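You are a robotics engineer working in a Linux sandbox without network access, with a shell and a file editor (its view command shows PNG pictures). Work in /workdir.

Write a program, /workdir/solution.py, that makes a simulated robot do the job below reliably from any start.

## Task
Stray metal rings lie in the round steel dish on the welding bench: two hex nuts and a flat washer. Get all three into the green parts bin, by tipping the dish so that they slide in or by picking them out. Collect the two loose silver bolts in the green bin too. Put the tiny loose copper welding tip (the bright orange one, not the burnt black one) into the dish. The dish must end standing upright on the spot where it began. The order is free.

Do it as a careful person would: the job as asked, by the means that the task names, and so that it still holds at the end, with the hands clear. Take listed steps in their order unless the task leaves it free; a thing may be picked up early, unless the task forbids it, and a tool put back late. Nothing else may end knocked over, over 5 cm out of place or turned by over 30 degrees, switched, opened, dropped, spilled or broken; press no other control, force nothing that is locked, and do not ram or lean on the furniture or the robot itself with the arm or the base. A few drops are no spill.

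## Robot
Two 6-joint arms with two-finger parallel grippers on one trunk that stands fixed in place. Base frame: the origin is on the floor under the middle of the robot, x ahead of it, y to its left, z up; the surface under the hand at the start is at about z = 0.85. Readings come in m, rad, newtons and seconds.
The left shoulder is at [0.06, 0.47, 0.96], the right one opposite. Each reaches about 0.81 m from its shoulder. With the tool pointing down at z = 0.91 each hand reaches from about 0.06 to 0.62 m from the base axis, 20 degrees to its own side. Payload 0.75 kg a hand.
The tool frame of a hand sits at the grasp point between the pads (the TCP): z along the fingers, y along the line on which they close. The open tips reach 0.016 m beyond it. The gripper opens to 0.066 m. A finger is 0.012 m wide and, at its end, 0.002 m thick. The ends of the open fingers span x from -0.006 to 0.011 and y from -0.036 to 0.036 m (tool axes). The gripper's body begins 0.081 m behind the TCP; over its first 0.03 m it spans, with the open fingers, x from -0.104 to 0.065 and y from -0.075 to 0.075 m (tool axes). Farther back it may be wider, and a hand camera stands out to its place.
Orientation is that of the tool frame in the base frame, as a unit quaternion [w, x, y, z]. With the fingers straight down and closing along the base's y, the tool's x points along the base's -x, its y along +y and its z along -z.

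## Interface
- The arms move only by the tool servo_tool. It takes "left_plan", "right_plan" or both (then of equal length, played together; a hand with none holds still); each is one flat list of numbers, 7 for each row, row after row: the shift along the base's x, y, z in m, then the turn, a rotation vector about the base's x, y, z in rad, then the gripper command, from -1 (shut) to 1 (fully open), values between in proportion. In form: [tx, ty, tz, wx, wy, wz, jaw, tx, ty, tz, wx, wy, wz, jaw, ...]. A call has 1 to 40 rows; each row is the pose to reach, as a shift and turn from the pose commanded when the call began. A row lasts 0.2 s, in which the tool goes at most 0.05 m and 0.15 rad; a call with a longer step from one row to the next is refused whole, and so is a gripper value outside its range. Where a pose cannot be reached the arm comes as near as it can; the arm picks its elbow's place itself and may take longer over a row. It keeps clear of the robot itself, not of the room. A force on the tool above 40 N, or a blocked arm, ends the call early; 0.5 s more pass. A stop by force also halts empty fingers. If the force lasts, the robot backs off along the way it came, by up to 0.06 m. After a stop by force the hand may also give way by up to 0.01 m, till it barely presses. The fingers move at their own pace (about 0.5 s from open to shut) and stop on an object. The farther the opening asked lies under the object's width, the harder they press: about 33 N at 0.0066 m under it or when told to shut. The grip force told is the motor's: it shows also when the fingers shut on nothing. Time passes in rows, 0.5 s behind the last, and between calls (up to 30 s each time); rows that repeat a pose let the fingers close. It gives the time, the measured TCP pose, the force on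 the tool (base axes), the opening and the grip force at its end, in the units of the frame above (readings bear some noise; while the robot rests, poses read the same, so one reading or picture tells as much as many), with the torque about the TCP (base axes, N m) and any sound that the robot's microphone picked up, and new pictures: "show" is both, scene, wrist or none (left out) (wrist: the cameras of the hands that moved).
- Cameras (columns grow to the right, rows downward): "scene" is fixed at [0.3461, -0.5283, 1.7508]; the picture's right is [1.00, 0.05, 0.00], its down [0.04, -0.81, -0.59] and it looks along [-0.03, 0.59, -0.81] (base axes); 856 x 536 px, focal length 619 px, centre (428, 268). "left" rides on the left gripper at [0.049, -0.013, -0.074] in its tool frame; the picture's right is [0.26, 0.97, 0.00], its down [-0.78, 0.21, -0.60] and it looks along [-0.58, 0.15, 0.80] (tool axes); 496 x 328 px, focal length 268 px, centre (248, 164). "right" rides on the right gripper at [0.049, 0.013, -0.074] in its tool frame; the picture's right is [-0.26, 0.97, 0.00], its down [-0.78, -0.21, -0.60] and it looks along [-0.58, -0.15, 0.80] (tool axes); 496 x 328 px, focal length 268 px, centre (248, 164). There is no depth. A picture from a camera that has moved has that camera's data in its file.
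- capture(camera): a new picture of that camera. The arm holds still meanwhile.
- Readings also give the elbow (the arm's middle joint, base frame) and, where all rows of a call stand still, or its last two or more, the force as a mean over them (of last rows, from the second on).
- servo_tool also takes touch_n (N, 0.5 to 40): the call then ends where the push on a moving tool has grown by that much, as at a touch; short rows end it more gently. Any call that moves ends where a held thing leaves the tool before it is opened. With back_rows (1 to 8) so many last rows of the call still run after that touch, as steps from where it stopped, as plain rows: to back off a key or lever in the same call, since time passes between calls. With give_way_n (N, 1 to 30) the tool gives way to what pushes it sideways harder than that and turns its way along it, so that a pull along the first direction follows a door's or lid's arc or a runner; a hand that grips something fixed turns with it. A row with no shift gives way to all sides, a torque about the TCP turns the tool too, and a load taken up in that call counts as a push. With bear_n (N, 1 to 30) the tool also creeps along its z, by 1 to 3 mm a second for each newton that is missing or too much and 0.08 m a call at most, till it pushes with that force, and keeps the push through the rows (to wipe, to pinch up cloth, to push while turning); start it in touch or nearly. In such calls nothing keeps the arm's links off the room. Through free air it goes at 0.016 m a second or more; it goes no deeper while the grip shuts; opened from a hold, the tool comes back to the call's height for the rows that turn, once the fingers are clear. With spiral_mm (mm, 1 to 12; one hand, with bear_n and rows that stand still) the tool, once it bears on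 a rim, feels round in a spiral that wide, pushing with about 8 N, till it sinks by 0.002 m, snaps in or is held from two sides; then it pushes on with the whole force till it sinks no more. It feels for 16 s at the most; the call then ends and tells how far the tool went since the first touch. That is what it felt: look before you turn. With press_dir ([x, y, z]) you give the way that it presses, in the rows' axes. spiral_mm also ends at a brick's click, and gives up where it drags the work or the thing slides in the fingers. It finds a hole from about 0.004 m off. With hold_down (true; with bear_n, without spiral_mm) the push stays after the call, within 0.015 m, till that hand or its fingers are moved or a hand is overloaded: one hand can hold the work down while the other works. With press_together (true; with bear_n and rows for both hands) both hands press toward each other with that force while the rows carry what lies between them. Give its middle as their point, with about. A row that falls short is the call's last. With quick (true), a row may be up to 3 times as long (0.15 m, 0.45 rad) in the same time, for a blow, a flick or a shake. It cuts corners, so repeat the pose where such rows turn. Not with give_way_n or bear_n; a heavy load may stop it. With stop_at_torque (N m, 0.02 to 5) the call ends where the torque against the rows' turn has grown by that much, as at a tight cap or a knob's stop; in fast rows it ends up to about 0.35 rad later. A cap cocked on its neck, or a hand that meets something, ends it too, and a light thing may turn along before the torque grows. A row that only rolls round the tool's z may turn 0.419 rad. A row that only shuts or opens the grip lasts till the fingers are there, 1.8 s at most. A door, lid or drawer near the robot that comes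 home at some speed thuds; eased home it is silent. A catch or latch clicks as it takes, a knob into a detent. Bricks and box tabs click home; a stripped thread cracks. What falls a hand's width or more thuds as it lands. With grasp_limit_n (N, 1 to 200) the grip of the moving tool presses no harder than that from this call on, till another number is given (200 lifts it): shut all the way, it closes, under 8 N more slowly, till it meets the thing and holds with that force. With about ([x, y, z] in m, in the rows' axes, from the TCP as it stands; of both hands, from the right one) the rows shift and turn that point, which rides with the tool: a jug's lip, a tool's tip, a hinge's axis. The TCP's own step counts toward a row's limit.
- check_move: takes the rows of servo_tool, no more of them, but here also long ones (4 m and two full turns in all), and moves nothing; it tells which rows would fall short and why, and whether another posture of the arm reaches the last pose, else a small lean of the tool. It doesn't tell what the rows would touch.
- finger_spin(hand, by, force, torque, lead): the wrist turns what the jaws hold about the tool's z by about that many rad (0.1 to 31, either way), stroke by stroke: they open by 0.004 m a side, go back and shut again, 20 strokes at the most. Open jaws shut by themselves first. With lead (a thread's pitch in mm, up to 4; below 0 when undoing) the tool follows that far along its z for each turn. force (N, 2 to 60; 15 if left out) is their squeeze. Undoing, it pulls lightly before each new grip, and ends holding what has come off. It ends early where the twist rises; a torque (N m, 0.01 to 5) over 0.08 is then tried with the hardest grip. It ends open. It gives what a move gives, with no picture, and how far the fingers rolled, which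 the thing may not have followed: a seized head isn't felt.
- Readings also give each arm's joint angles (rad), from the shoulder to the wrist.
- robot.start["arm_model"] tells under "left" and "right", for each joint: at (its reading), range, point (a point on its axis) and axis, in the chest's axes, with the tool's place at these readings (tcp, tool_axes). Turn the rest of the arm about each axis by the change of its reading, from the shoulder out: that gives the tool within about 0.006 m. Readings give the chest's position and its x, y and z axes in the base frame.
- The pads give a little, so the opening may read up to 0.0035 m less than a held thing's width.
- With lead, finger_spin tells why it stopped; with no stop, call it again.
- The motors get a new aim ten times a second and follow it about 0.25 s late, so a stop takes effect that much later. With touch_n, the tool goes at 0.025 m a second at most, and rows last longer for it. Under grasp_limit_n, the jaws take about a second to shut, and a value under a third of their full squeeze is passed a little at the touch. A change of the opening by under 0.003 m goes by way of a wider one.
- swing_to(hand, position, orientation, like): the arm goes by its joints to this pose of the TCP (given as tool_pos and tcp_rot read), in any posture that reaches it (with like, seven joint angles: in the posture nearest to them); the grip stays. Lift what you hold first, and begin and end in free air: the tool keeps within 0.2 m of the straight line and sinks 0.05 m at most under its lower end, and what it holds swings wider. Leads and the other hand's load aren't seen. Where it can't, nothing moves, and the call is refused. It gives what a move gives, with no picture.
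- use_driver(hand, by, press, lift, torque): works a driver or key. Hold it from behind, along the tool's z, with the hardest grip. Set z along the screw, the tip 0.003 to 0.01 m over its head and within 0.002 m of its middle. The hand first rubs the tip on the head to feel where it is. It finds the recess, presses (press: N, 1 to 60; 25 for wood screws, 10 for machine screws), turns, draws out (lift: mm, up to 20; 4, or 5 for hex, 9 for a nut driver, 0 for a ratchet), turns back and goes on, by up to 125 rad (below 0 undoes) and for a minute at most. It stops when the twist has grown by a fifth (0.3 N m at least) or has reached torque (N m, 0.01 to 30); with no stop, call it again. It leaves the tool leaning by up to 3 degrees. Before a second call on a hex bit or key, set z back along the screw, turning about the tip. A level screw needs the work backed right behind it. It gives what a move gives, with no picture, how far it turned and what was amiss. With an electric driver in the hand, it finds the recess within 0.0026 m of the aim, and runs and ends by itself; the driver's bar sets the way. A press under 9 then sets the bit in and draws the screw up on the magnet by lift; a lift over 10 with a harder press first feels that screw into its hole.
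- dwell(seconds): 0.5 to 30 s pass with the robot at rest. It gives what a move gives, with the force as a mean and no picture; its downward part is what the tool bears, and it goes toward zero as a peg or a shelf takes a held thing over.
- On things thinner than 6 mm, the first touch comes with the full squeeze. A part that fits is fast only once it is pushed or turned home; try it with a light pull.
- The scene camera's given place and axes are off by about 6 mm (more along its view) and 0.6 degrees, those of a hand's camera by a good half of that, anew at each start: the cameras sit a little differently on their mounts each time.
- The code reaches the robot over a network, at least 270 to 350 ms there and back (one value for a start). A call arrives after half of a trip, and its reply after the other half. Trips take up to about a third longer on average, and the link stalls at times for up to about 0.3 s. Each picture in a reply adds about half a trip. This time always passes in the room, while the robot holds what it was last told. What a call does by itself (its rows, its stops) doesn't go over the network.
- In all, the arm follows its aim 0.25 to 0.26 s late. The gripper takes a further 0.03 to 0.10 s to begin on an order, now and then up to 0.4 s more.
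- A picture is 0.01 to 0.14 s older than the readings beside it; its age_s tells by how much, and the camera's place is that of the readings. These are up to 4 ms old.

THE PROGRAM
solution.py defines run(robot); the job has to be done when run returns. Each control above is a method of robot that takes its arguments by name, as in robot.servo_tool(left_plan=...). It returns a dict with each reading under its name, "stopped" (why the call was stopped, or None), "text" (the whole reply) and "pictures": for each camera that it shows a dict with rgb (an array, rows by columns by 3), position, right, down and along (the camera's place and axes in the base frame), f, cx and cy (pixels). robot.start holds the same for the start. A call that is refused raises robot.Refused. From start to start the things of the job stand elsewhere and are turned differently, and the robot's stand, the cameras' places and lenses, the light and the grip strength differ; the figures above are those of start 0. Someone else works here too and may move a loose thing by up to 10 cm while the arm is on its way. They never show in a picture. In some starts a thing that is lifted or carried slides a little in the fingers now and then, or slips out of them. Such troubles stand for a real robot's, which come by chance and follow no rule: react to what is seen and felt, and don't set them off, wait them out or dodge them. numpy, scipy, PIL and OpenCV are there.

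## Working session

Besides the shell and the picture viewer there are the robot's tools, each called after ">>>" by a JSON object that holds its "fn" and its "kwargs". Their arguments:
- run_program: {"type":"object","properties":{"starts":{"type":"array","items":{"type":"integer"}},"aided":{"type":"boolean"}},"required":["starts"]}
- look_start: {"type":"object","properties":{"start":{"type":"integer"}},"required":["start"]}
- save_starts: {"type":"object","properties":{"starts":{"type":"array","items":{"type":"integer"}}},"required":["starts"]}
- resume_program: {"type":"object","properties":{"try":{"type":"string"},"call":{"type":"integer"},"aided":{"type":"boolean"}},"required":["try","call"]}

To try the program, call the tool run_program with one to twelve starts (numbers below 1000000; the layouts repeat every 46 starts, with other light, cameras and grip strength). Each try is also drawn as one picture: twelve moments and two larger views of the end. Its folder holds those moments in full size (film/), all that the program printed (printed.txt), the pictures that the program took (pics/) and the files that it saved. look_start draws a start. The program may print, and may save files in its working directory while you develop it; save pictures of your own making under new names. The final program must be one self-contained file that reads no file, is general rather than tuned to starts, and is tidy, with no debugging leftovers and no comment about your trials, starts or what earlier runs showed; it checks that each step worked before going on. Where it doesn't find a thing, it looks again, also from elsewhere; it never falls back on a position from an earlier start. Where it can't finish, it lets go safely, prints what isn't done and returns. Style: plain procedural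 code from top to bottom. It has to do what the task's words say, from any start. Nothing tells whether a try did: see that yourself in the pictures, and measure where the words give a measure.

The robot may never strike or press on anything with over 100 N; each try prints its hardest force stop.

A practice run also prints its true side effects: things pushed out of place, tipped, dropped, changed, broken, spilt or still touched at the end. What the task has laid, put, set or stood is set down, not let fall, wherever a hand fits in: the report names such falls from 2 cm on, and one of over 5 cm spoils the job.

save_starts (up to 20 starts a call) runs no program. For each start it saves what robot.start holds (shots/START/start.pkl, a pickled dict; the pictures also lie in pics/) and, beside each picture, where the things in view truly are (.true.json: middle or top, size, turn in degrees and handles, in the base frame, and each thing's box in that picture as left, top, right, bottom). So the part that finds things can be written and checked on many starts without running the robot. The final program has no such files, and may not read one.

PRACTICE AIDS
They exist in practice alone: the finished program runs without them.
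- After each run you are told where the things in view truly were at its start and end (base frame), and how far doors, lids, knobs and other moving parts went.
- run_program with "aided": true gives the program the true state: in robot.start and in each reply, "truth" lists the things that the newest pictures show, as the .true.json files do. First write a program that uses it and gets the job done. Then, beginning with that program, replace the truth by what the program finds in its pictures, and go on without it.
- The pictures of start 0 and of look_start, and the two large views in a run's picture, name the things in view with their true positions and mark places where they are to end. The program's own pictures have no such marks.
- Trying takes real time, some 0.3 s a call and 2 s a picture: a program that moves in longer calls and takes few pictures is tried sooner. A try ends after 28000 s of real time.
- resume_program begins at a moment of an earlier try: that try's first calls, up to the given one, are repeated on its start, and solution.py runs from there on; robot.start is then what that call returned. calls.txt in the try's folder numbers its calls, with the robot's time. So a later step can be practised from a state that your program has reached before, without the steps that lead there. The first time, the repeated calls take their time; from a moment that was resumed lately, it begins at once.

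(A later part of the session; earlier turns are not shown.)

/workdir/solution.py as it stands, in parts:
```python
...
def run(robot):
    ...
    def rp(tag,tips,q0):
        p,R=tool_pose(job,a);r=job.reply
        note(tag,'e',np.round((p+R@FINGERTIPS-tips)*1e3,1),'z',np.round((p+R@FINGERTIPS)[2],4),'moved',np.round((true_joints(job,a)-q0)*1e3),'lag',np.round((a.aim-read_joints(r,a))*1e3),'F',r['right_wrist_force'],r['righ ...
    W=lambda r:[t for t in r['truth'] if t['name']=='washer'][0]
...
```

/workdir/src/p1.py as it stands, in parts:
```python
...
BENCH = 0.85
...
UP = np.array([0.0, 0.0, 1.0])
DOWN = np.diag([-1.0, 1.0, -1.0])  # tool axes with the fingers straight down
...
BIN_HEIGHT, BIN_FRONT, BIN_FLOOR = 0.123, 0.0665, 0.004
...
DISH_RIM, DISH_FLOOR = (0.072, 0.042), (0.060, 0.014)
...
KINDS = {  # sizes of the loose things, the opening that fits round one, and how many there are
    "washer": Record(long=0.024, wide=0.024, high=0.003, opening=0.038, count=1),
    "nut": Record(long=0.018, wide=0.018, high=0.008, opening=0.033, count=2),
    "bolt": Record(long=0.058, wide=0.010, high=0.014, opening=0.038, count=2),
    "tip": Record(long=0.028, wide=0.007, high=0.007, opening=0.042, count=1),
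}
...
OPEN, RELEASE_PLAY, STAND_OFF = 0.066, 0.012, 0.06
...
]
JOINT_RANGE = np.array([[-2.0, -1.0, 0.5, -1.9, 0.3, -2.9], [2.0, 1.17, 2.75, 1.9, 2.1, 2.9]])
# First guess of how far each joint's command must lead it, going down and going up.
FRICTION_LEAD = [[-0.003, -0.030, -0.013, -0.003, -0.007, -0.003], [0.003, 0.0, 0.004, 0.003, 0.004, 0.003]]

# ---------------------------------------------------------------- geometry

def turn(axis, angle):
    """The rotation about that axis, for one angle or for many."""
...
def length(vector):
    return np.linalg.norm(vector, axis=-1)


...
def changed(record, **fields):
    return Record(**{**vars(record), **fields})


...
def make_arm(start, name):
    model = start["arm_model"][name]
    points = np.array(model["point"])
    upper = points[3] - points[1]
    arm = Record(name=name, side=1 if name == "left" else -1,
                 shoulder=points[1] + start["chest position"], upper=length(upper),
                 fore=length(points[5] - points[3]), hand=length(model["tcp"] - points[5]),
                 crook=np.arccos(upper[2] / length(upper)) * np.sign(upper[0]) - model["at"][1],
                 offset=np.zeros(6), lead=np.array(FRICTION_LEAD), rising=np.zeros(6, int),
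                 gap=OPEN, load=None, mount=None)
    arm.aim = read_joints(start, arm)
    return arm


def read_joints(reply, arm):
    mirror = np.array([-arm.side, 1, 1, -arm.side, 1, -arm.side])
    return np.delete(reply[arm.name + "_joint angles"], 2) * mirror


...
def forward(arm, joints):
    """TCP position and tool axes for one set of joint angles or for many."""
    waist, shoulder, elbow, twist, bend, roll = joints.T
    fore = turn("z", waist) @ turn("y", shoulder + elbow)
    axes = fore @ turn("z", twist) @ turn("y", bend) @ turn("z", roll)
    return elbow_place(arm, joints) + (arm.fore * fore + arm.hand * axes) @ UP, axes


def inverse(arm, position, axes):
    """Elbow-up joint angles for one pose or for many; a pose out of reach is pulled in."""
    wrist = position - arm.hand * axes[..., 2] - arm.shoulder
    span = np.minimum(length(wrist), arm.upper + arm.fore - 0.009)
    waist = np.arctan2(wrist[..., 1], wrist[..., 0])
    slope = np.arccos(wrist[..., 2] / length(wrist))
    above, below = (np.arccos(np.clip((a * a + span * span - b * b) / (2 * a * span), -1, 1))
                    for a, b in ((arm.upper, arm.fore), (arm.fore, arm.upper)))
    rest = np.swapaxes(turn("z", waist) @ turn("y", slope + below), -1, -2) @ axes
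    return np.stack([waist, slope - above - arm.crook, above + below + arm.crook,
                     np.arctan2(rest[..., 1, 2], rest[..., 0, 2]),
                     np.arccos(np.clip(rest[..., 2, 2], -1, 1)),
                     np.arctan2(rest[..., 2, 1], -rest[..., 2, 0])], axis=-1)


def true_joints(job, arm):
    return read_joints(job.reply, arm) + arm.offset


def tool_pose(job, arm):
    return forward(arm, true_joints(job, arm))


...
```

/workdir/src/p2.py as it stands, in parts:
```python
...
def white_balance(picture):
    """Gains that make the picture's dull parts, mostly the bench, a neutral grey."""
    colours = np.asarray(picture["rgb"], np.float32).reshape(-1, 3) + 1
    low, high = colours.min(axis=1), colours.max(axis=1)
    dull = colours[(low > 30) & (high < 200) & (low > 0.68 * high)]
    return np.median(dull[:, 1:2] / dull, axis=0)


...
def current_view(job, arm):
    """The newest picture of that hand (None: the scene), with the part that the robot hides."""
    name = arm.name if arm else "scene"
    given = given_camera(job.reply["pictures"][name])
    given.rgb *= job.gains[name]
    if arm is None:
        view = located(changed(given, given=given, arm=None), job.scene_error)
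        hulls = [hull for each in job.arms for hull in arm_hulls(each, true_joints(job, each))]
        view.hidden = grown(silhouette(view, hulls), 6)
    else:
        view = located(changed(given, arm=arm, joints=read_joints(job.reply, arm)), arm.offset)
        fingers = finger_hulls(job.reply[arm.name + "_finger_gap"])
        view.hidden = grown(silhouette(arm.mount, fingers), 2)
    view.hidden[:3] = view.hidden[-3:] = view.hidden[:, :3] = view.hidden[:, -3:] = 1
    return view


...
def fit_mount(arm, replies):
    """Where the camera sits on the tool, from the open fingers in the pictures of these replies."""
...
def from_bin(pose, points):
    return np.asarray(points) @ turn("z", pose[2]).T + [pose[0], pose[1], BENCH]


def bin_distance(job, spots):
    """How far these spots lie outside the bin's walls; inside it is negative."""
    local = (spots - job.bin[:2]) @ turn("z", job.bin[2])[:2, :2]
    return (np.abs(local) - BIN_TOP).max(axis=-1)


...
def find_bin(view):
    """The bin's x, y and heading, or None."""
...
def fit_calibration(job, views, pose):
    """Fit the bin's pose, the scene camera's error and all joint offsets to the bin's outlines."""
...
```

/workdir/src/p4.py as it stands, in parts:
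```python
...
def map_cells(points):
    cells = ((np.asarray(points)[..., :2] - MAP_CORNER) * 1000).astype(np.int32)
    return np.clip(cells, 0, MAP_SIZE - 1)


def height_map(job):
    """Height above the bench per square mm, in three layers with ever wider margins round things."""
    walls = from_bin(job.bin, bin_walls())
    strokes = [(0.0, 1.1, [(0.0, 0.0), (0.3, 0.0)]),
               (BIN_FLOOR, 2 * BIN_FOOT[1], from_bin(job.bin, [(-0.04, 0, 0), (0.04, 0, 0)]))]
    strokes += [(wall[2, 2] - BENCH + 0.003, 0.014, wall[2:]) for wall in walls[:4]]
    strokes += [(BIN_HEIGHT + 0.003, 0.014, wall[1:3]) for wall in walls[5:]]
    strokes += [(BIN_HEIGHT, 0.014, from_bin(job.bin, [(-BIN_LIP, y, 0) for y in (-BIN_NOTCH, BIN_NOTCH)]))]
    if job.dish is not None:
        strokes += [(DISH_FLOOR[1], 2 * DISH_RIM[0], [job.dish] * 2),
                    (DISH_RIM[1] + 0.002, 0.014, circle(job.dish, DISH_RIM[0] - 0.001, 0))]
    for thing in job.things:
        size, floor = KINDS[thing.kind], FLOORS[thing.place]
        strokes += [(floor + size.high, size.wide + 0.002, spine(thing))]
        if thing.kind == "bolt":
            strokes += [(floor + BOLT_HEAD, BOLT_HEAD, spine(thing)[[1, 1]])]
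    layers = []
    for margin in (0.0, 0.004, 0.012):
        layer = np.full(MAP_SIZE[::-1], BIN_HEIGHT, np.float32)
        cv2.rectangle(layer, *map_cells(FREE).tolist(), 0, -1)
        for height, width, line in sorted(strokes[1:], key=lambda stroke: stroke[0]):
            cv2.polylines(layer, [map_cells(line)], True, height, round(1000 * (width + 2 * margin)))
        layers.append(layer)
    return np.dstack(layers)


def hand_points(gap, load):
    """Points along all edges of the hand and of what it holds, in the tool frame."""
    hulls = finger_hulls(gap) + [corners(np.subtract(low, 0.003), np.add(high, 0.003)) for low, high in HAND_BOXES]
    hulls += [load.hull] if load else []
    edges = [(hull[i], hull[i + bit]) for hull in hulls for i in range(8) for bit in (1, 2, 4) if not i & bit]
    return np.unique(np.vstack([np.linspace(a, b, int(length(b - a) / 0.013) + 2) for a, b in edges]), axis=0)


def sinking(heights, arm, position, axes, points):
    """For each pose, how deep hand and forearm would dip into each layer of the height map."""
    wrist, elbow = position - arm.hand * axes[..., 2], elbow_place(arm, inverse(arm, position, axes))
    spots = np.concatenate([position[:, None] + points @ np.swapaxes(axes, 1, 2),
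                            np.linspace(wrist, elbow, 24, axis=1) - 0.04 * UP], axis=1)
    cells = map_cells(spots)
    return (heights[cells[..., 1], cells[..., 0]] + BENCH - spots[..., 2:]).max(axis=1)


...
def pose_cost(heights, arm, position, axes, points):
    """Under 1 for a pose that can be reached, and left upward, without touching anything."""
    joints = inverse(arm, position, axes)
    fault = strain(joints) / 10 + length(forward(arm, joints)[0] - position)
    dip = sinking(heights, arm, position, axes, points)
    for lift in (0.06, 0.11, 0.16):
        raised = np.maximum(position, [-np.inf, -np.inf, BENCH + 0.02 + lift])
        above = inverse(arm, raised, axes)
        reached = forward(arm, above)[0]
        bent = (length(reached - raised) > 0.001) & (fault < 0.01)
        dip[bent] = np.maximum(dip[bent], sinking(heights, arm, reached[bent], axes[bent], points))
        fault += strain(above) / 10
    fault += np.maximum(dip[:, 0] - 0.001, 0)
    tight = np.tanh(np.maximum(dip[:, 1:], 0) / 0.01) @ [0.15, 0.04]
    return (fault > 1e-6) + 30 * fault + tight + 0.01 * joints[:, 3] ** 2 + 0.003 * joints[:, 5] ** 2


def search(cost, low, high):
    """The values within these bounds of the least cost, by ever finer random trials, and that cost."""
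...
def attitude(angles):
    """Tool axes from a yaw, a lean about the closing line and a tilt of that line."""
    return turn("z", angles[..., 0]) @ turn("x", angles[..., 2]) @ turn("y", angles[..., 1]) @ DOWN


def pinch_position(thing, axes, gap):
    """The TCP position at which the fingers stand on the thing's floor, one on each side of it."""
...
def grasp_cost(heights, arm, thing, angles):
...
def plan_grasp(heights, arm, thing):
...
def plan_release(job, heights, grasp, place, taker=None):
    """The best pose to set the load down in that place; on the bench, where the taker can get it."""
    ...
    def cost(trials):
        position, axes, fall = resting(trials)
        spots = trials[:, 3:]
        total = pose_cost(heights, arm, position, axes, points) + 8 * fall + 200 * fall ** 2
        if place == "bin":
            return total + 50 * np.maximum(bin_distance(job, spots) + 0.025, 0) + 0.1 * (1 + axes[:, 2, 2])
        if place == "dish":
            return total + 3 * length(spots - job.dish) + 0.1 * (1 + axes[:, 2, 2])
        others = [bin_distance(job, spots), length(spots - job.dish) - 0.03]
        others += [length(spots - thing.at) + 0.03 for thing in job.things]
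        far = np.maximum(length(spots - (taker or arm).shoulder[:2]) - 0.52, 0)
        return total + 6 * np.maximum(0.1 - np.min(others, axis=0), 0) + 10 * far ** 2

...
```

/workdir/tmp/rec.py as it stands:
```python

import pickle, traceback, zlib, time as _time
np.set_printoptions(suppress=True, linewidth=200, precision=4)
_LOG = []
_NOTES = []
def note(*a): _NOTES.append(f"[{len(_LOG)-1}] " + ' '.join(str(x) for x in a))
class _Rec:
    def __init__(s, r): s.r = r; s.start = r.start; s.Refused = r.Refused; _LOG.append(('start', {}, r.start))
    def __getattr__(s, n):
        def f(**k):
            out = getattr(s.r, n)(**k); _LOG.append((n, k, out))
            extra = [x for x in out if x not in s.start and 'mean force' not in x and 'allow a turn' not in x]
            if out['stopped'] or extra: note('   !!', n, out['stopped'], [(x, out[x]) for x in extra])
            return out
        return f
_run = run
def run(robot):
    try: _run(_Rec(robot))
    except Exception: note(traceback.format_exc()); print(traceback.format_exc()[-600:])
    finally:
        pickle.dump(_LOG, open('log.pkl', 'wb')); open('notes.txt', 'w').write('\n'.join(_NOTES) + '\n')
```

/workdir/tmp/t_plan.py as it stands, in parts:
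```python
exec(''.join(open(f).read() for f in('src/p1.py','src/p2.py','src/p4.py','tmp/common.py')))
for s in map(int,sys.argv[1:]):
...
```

```bash
cd /workdir && python3 - <<'E'
s=open('src/p4.py').read()
s=s.replace('''    strokes = [(0.0, 1.1, [(0.0, 0.0), (0.3, 0.0)]),
               (BIN_FLOOR,''','''    strokes = [(BIN_FLOOR,''').replace("sorted(strokes[1:],","sorted(strokes,")
s=s.replace('''def sinking(''','''def dipping(heights, spots):
    """For each set of spots, how deep it dips into each layer of the height map."""
    cells = map_cells(spots)
    return (heights[cells[..., 1], cells[..., 0]] + BENCH - spots[..., 2:]).max(axis=1)


def sinking(''').replace('''    spots = np.concatenate([position[:, None] + points @ np.swapaxes(axes, 1, 2),
                            np.linspace(wrist, elbow, 24, axis=1) - 0.04 * UP], axis=1)
    cells = map_cells(spots)
    return (heights[cells[..., 1], cells[..., 0]] + BENCH - spots[..., 2:]).max(axis=1)
''','''    return dipping(heights, np.concatenate([position[:, None] + points @ np.swapaxes(axes, 1, 2),
                                            np.linspace(wrist, elbow, 24, axis=1) - 0.04 * UP], axis=1))
''')
s+='''def plan_transfer(job, thing):
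    """The best grasp of the thing and where to take it: to its goal, or on the way to the other hand."""
    heights, goal = height_map(job), KINDS[thing.kind].goal
    rest = changed(job, things=[other for other in job.things if other is not thing])
    cleared, options = height_map(rest), []
    grasps = [plan_grasp(heights, arm, thing) for arm in job.arms if length(thing.at - arm.shoulder[:2]) < 0.8]
    grasps = [grasp for grasp in grasps if grasp.cost < FAULT]
    for grasp in grasps:
        release = plan_release(rest, cleared, grasp, goal)
        options.append((grasp.cost + release.cost + 0.03 * grasp.arm.parked, grasp, release))
    for grasp in grasps:
        if min(option[0] for option in options) > grasp.cost + RELAY_COST:
            taker = other_arm(job, grasp.arm)
            release = plan_release(rest, cleared, grasp, "bench", taker)
            onward = plan_grasp(cleared, taker, laid(grasp, release))
            cost = grasp.cost + release.cost + onward.cost + plan_release(rest, cleared, onward, goal).cost
            options.append((cost + RELAY_COST, grasp, release))
    options = [option for option in options if option[2].cost < FAULT]
    if not options:
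        raise Setback(f"no hand can take the {thing.kind} where it lies")
    return min(options, key=lambda option: option[0])[1:]


def other_arm(job, arm):
    return job.arms[arm is job.arms[0]]


def laid(grasp, release):
    """The held thing as it will lie after the release."""
    along = release.axes @ (grasp.hull[4] - grasp.hull[0])
    return Record(kind=grasp.kind, at=release.at, heading=np.arctan2(along[1], along[0]), place=release.place, score=1)


def plan_view(job, arm, point, distance, earlier):
    """A pose that shows the point from about that far, as unlike the earlier joint angles as can be."""
    heights, points = height_map(job), hand_points(OPEN, None)

    def pose(trials):
        axes = attitude(trials)
        return point - axes @ arm.mount.origin - axes @ SIGHT * trials[..., 3:], axes

    def cost(trials):
        position, axes = pose(trials)
        sight, joints = axes @ SIGHT, inverse(arm, position, axes)
        total = pose_cost(heights, arm, position, axes, points)
        total += FAULT * (sinking(heights, arm, position, axes, points)[:, 2] > -0.025)
        total += (dipping(heights, point - np.linspace(0.03 * sight, 0.2 * sight, 20, axis=1)) > 0) @ [0.5, 0, 0.3]
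        total += 2 * np.log(trials[:, 3] / distance) ** 2 + (np.arccos(-sight[:, 2]) - 0.45) ** 2
        total += 3 * np.maximum(0.2 - position[:, 0], 0) + 0.1 * (1 + axes[:, 2, 2])
        return total + sum(0.5 * np.exp(-length((joints - other) * [2, 1, 1, 1.5, 1.5, 0.5])) for other in earlier)

    best, least = search(cost, [-np.pi, -0.75, -0.6, 0.8 * distance], [np.pi, 0.75, 0.6, 2.5 * distance])
    if least >= FAULT:
        raise Setback("no hand can look there")
    return pose(best)


'''
s=s.replace("return (fault > 1e-6) + 30","return FAULT * (fault > 1e-6) + 30").replace('"""Under 1 for','"""Under FAULT for')
s=s.replace("+ 8 * fall + 200 * fall ** 2","+ 8 * fall + 200 * fall ** 2 + FAULT * (fall > 0.04)")
open('src/p4.py','w').write(s)
s=open('src/p1.py').read()
s=s.replace("opening=0.038, count=1)",'opening=0.038, count=1, goal="bin")').replace("count=2)",'count=2, goal="bin")').replace("opening=0.042, count=1)",'opening=0.042, count=1, goal="dish")')
s=s.replace('''JOINT_RANGE =''','''SIGHT = np.array([-0.35, 0.0, 0.937])  # the line of sight of a hand camera that its fingers leave free
PARK = np.array([0.17, 0.0, 0.1])  # where an idle hand waits, from its shoulder
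FAULT, RELAY_COST = 5.0, 0.25  # planning costs of an impossible pose and of changing hands
JOINT_RANGE =''')
s=s.replace('''gap=OPEN, load=None, mount=None)
    arm.aim = read_joints(start, arm)
''','''gap=OPEN, load=None, parked=False, mount=None)
    arm.aim = read_joints(start, arm) + arm.lead.mean(axis=0)
''')
s=s.replace('''

# ---------------------------------------------------------------- geometry''','''

class Setback(Exception):
    """A step did not work out."""


# ---------------------------------------------------------------- geometry''')
open('src/p1.py','w').write(s)
E
cat > src/p5.py <<'E'
# ---------------------------------------------------------------- moving

def send(job, arm, aims, **options):
    """Command these joint aims in turn, in rows as long as the robot allows."""
    steps = [arm.aim]
    for aim in aims:
        positions, axes = forward(arm, np.linspace(steps[-1], aim, 21))
        turns = Rotation.from_matrix(axes[1:] @ np.swapaxes(axes[:-1], 1, 2)).magnitude()
        rows = 20 * max(length(np.diff(positions, axis=0)).max() / 0.04, turns.max() / 0.14)
        steps += list(np.linspace(steps[-1], aim, int(rows) + 2)[1:])
    for first in range(1, len(steps), 21):
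        part = np.array(steps[first:first + 21])
        position, axes = forward(arm, arm.aim)
        positions, all_axes = forward(arm, part)
        plan = np.c_[positions - position, Rotation.from_matrix(all_axes @ axes.T).as_rotvec(),
                     np.full(len(part), 2 * arm.gap / OPEN - 1)]
        job.reply = job.robot.servo_tool(**{arm.name + "_plan": plan.ravel().tolist()}, **options)
        arm.aim = part[-1]
        if job.reply["stopped"] or "out of reach" in job.reply["text"]:
            arm.aim = read_joints(job.reply, arm) + np.mean(FRICTION_LEAD, axis=0)
            raise Setback(job.reply["stopped"] or f"the {arm.name} arm fell short")


def move(job, arm, path, touching=False):
    """Go through these joint angles, leading each joint by what its friction last took."""
    aims = []
    for before, joints in zip([true_joints(job, arm), *path], path):
        arm.rising = np.where(np.abs(joints - before) > 0.003, joints > before, arm.rising)
        aims.append(joints - arm.offset + arm.lead[arm.rising, range(6)])
    send(job, arm, aims + aims[-1:])
    miss = tool_pose(job, arm)[0] - forward(arm, path[-1])[0]
    note('   move', arm.name, len(path), 'miss', (miss*1e3).round(1), 'lag', ((arm.aim - read_joints(job.reply, arm))*1e3).round(), arm.rising, job.reply[arm.name+'_wrist_force'], job.reply[arm.name+'_finger_gap']) #DEV
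    if arm.load and not holding(job, arm):
        raise Setback(f"the {arm.load.kind} slipped out")
    if not touching:
        if length(miss) > 0.02:
            raise Setback(f"the {arm.name} arm is held back")
        arm.lead[arm.rising, range(6)] = arm.aim - read_joints(job.reply, arm)
        arm.lead = np.clip(arm.lead, np.subtract(FRICTION_LEAD, 0.035), np.add(FRICTION_LEAD, 0.035))
    return miss


def holding(job, arm):
    return job.reply[arm.name + "_finger_gap"] > 0.001


def grip(job, arm, gap):
    arm.gap = min(gap, OPEN)
    send(job, arm, [arm.aim] * 3)


def line(arm, start, end, axes):
    """Joint angles along a straight way, the last at its end."""
    positions = np.linspace(start, end, int(length(end - start) / 0.02) + 2)[1:]
    return np.clip(inverse(arm, positions, axes), *(JOINT_RANGE + [[-0.03], [0.03]]))


def slide(job, arm, position, axes, touching=False):
    return move(job, arm, line(arm, tool_pose(job, arm)[0], position, axes), touching)


def travel(job, arm, position, axes, gap):
    """Rise just enough to clear everything, cross over and come straight down to the pose."""
    heights, points = height_map(job), hand_points(gap, arm.load)
    start, start_axes = tool_pose(job, arm)
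    for top in BENCH + np.arange(0.06, 0.33, 0.015):
        up = line(arm, start, np.maximum(start, [-1, -1, top]), start_axes)
        down = line(arm, position, np.maximum(position, [-1, -1, top]), axes)[::-1]
        across = forward(arm, np.linspace(up[-1], down[0], 60))
        if sinking(heights, arm, *across, points).max() < -0.018:
            break
    arm.parked = False
    note('travel', arm.name, position.round(3), 'top', round(top, 3), 't', job.reply['time']) #DEV
    if top > start[2]:
        move(job, arm, up)
    arm.gap = gap
    move(job, arm, down[:1])
    if top > position[2]:
        move(job, arm, [*down[1:], inverse(arm, position, axes)])


def park(job, arm):
    if not arm.parked:
        travel(job, arm, arm.shoulder + PARK, DOWN, OPEN)
        arm.parked = True


def look(job, arm=None):
    """A new view from that hand, or from the scene camera with both arms out of its way."""
    if arm:
        send(job, arm, [arm.aim], show="wrist")
    else:
        for each in job.arms:
            park(job, each)
        job.reply = {**job.reply, **job.robot.capture(camera="scene")}
    return current_view(job, arm)


def look_at(job, arm, point, distance, earlier=()):
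    pose = plan_view(job, arm, point, distance, [view.joints for view in earlier if view.arm is arm])
    park(job, other_arm(job, arm))
    travel(job, arm, *pose, OPEN)
    return look(job, arm)


E
cat > src/p6.py <<'E'
# ---------------------------------------------------------------- the job

def calibrate(job):
    """Find the bin, and by it the errors of the scene camera and of all joint readings."""
    scene = look(job)
    job.bin = find_bin(scene)
    views = [scene]
    for arm in job.arms:
        for _ in range(4):
            views.append(look_at(job, arm, from_bin(job.bin, [0, 0, BIN_HEIGHT / 2]), 0.33, views))
    fits = [fit_calibration(job, views, job.bin + [0, 0, flip]) for flip in (0, np.pi)]
    miss, values = min(fits, key=lambda fit: fit[0])
    note('calib', [round(f[0], 2) for f in fits], values[:3], np.degrees(values[9:]).round(1)) #DEV
    job.bin, job.scene_error, job.arms[0].offset, job.arms[1].offset = np.split(values, [3, 9, 15])


def notice(job, view):
    """Bring the list of loose things up to date with this view, and return those that it shows."""
    seen = find_things(job, view)
    job.things = seen + [old for old in job.things
                         if not any(length(old.at - new.at) < 0.018 and old.kind == new.kind for new in seen)]
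    return seen


def pick(job, thing, grasp):
    arm, axes, gap = grasp.arm, attitude(grasp.angles), KINDS[thing.kind].opening
    park(job, other_arm(job, arm))
    travel(job, arm, pinch_position(thing, axes, gap) - STAND_OFF * axes[:, 2], axes, gap)
    for back in (0.025, 0.01):
        near = [new for new in notice(job, look(job, arm)) if new.kind == thing.kind and length(new.at - thing.at) < 0.018]
        if not near:
            job.things = [other for other in job.things if other is not thing]
            raise Setback(f"the {thing.kind} is not where it was")
        thing = near[0]
        if grasp_cost(height_map(job), arm, thing, grasp.angles[None])[0] > grasp.cost + 0.4:
            raise Setback(f"the {thing.kind} needs another grasp")
        position = pinch_position(thing, axes, gap)
        slide(job, arm, position - back * axes[:, 2], axes)
    for depth in np.arange(0.004, 0.017, 0.003):
        if slide(job, arm, position - depth * UP, axes, touching=True)[2] > 0.003:
            break
    note('TOUCH', thing.kind, depth, ((tool_pose(job, arm)[0] - position)*1e3).round(1)); look(job, arm) #DEV
    grip(job, arm, 0)
    note('GAP', job.reply[arm.name + "_finger_gap"]) #DEV
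    if abs(job.reply[arm.name + "_finger_gap"] + 0.001 - grasp.span) > 0.004:
        raise Setback(f"the fingers missed the {thing.kind}")
    job.things = [other for other in job.things if other is not thing]
    arm.load = grasp


def put(job, arm, release):
    travel(job, arm, release.position + 0.012 * UP, release.axes, 0)
    slide(job, arm, release.position, release.axes, touching=True)
    look(job, arm); note('PUT', [t for t in job.reply.get('truth', []) if t['name'].endswith(arm.load.kind)]) #DEV
    job.things.append(laid(arm.load, release))
    arm.load = None
    grip(job, arm, job.reply[arm.name + "_finger_gap"] + RELEASE_PLAY)


def run(robot):
    start = robot.start
    job = Record(robot=robot, reply=start, arms=[make_arm(start, name) for name in ("left", "right")],
                 gains={name: white_balance(picture) for name, picture in start["pictures"].items()},
                 scene_error=np.zeros(6), bin=None, dish=None, things=[])
    _JOB.append(job) #DEV
    for arm in job.arms:
        arm.mount = fit_mount(arm, [start])
    job.bin = find_bin(current_view(job, None))
    calibrate(job)
    notice(job, look(job))
    notice(job, look_at(job, job.arms[1], np.r_[job.dish, BENCH + DISH_FLOOR[1]], 0.2))
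    for kind, size in KINDS.items():
        for _ in range(6):
            if sum(t.kind == kind and t.place == size.goal for t in job.things) >= size.count:
                break
            try:
                loose = [t for t in job.things if t.kind == kind and t.place != size.goal]
                if not loose:
                    notice(job, look(job))
                    for arm in job.arms:
                        notice(job, look_at(job, arm, np.r_[job.bin[:2] + [0, .2 * arm.side], BENCH], 0.3))
                    continue
                grasp, release = plan_transfer(job, loose[0])
                note('PLAN', kind, loose[0].at, grasp.arm.name, np.degrees(grasp.angles).round(), round(grasp.cost, 2), release.place, release.at, np.degrees(release.angles).round(), round(release.fall, 3), round(release.cost, 2)) #DEV
                pick(job, loose[0], grasp)
                put(job, grasp.arm, release)
            except Setback as setback:
                print(setback); note('SETBACK', setback)
                for arm in job.arms:
                    if arm.gap == 0:
                        arm.load = None
                        grip(job, arm, 0.03)
    notice(job, look_at(job, job.arms[1], np.r_[job.dish, BENCH + DISH_FLOOR[1]], 0.2))
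    notice(job, look_at(job, job.arms[int(job.bin[1] < 0)], np.r_[job.bin[:2], BENCH], 0.28))
    look(job)
E
cat > tmp/stub.py <<'E'
def find_things(job, view):
    T = [t for t in job.reply['truth'] if 'size' in t]
    for t in T:
        if 'dish' in t['name']: job.dish = np.array(t['centre'][:2])
    out = []
    for t in T:
        k, at = t['name'].split()[-1], np.array(t['centre'][:2])
        if k in KINDS and bin_distance(job, at) > 0:
            out.append(Record(kind=k, at=at, heading=np.radians(t['yaw']), place='dish' if length(at - job.dish) < .07 else 'bench', score=1))
    return out


E
python3 - <<'E'
s=open('/workdir/tmp/rec.py').read()
s=s.replace("_NOTES = []\n","_NOTES = []\n_JOB = []\n_VIEWS = []\n_cv = current_view\ndef current_view(job, arm):\n    _VIEWS.append((len(_LOG) - 1, arm.name if arm else 'scene')); return _cv(job, arm)\n")
s=s.replace("and 'allow a turn' not in x]","and 'allow a turn' not in x and 'so far' not in x]")
s=s.replace("pickle.dump(_LOG, open('log.pkl', 'wb'));","pickle.dump(_LOG, open('log.pkl', 'wb')); _JOB and pickle.dump((changed(_JOB[0], robot=None), _VIEWS), open('job.pkl', 'wb'));")
open('/workdir/tmp/rec.py','w').write(s)
E
cat src/p1.py src/p2.py tmp/stub.py src/p4.py src/p5.py src/p6.py tmp/rec.py > solution.py; python3 -c "import solution"; df -h /workdir | tail -1
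```

```text
/dev/vda        252G  2.0G   80G   3% /
```

>>> {"fn": "run_program", "kwargs": {"starts": [34], "aided": true}}

```text
start 34: the program ran to its end; ended at 316 s after 139 calls; force stops 1, the hardest at 54 N; side effects: none; picture: runs/008_start34/film.png
truly, at the start (base frame, m): washer middle [0.37, -0.169, 0.865], turned -90.0 degrees; parts bin middle [0.408, 0.005, 0.912], turned -79.0 degrees; nut middle [0.394, -0.209, 0.868], turned -90.0 degrees; nut middle [0.346, -0.209, 0.868], turned -90.0 degrees; bolt middle [0.379, 0.218, 0.859], turned -116.0 degrees; bolt middle [0.383, 0.374, 0.859], turned -166.0 degrees; new contact tip middle [0.555, -0.14, 0.853], turned 108.0 degrees; steel parts dish middle [0.37, -0.189, 0.871], turned -90.0 degrees
truly, at the end (base frame, m): washer middle [0.38, -0.017, 0.855], turned 116.0 degrees; parts bin middle [0.408, 0.005, 0.912], turned -79.0 degrees; nut middle [0.401, -0.021, 0.859], turned -141.0 degrees; nut middle [0.334, 0.022, 0.858], turned -17.0 degrees; bolt middle [0.434, 0.024, 0.862], turned -89.0 degrees; bolt middle [0.388, -0.024, 0.864], turned 95.0 degrees; new contact tip middle [0.555, -0.14, 0.853], turned 108.0 degrees; steel parts dish middle [0.372, -0.185, 0.871], turned -87.0 degrees
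solution.py:640: RuntimeWarning: invalid value encountered in arccos
  total += 2 * np.log(trials[:, 3] / distance) ** 2 + (np.arccos(-sight[:, 2]) - 0.45) ** 2
the bolt is not where it was
stopped in row 1 (left hand): the force on the tool passed its limit at 54 N (the readings are from after the stop); the commanded pose is now the measured one
the left arm is held back
the left arm is held back
the left arm is held back
the left arm is held back
the left arm is held back
the left arm is held back
+ DISH_FLOOR[1]], 0.2))
                ~~~~~~~^^^^^^^^^^^^^^^^^^^^^^^^^^^^^^^^^^^^^^^^^^^^^^^^^^^^^^^^^^^^^^^
  File "solution.py", line 750, in look_at
    park(job, other_arm(job, arm))
    ~~~~^^^^^^^^^^^^^^^^^^^^^^^^^^
  File "solution.py", line 733, in park
    travel(job, arm, arm.shoulder + PARK, DOWN, OPEN)
    ~~~~~~^^^^^^^^^^^^^^^^^^^^^^^^^^^^^^^^^^^^^^^^^^^
  File "solution.py", line 724, in travel
    move(job, arm, up)
    ~~~~^^^^^^^^^^^^^^
  File "solution.py", line 686, in move
    raise Setback(f"the {arm.name} arm is held back")
<run_path>.Setback: the left arm is held back
```

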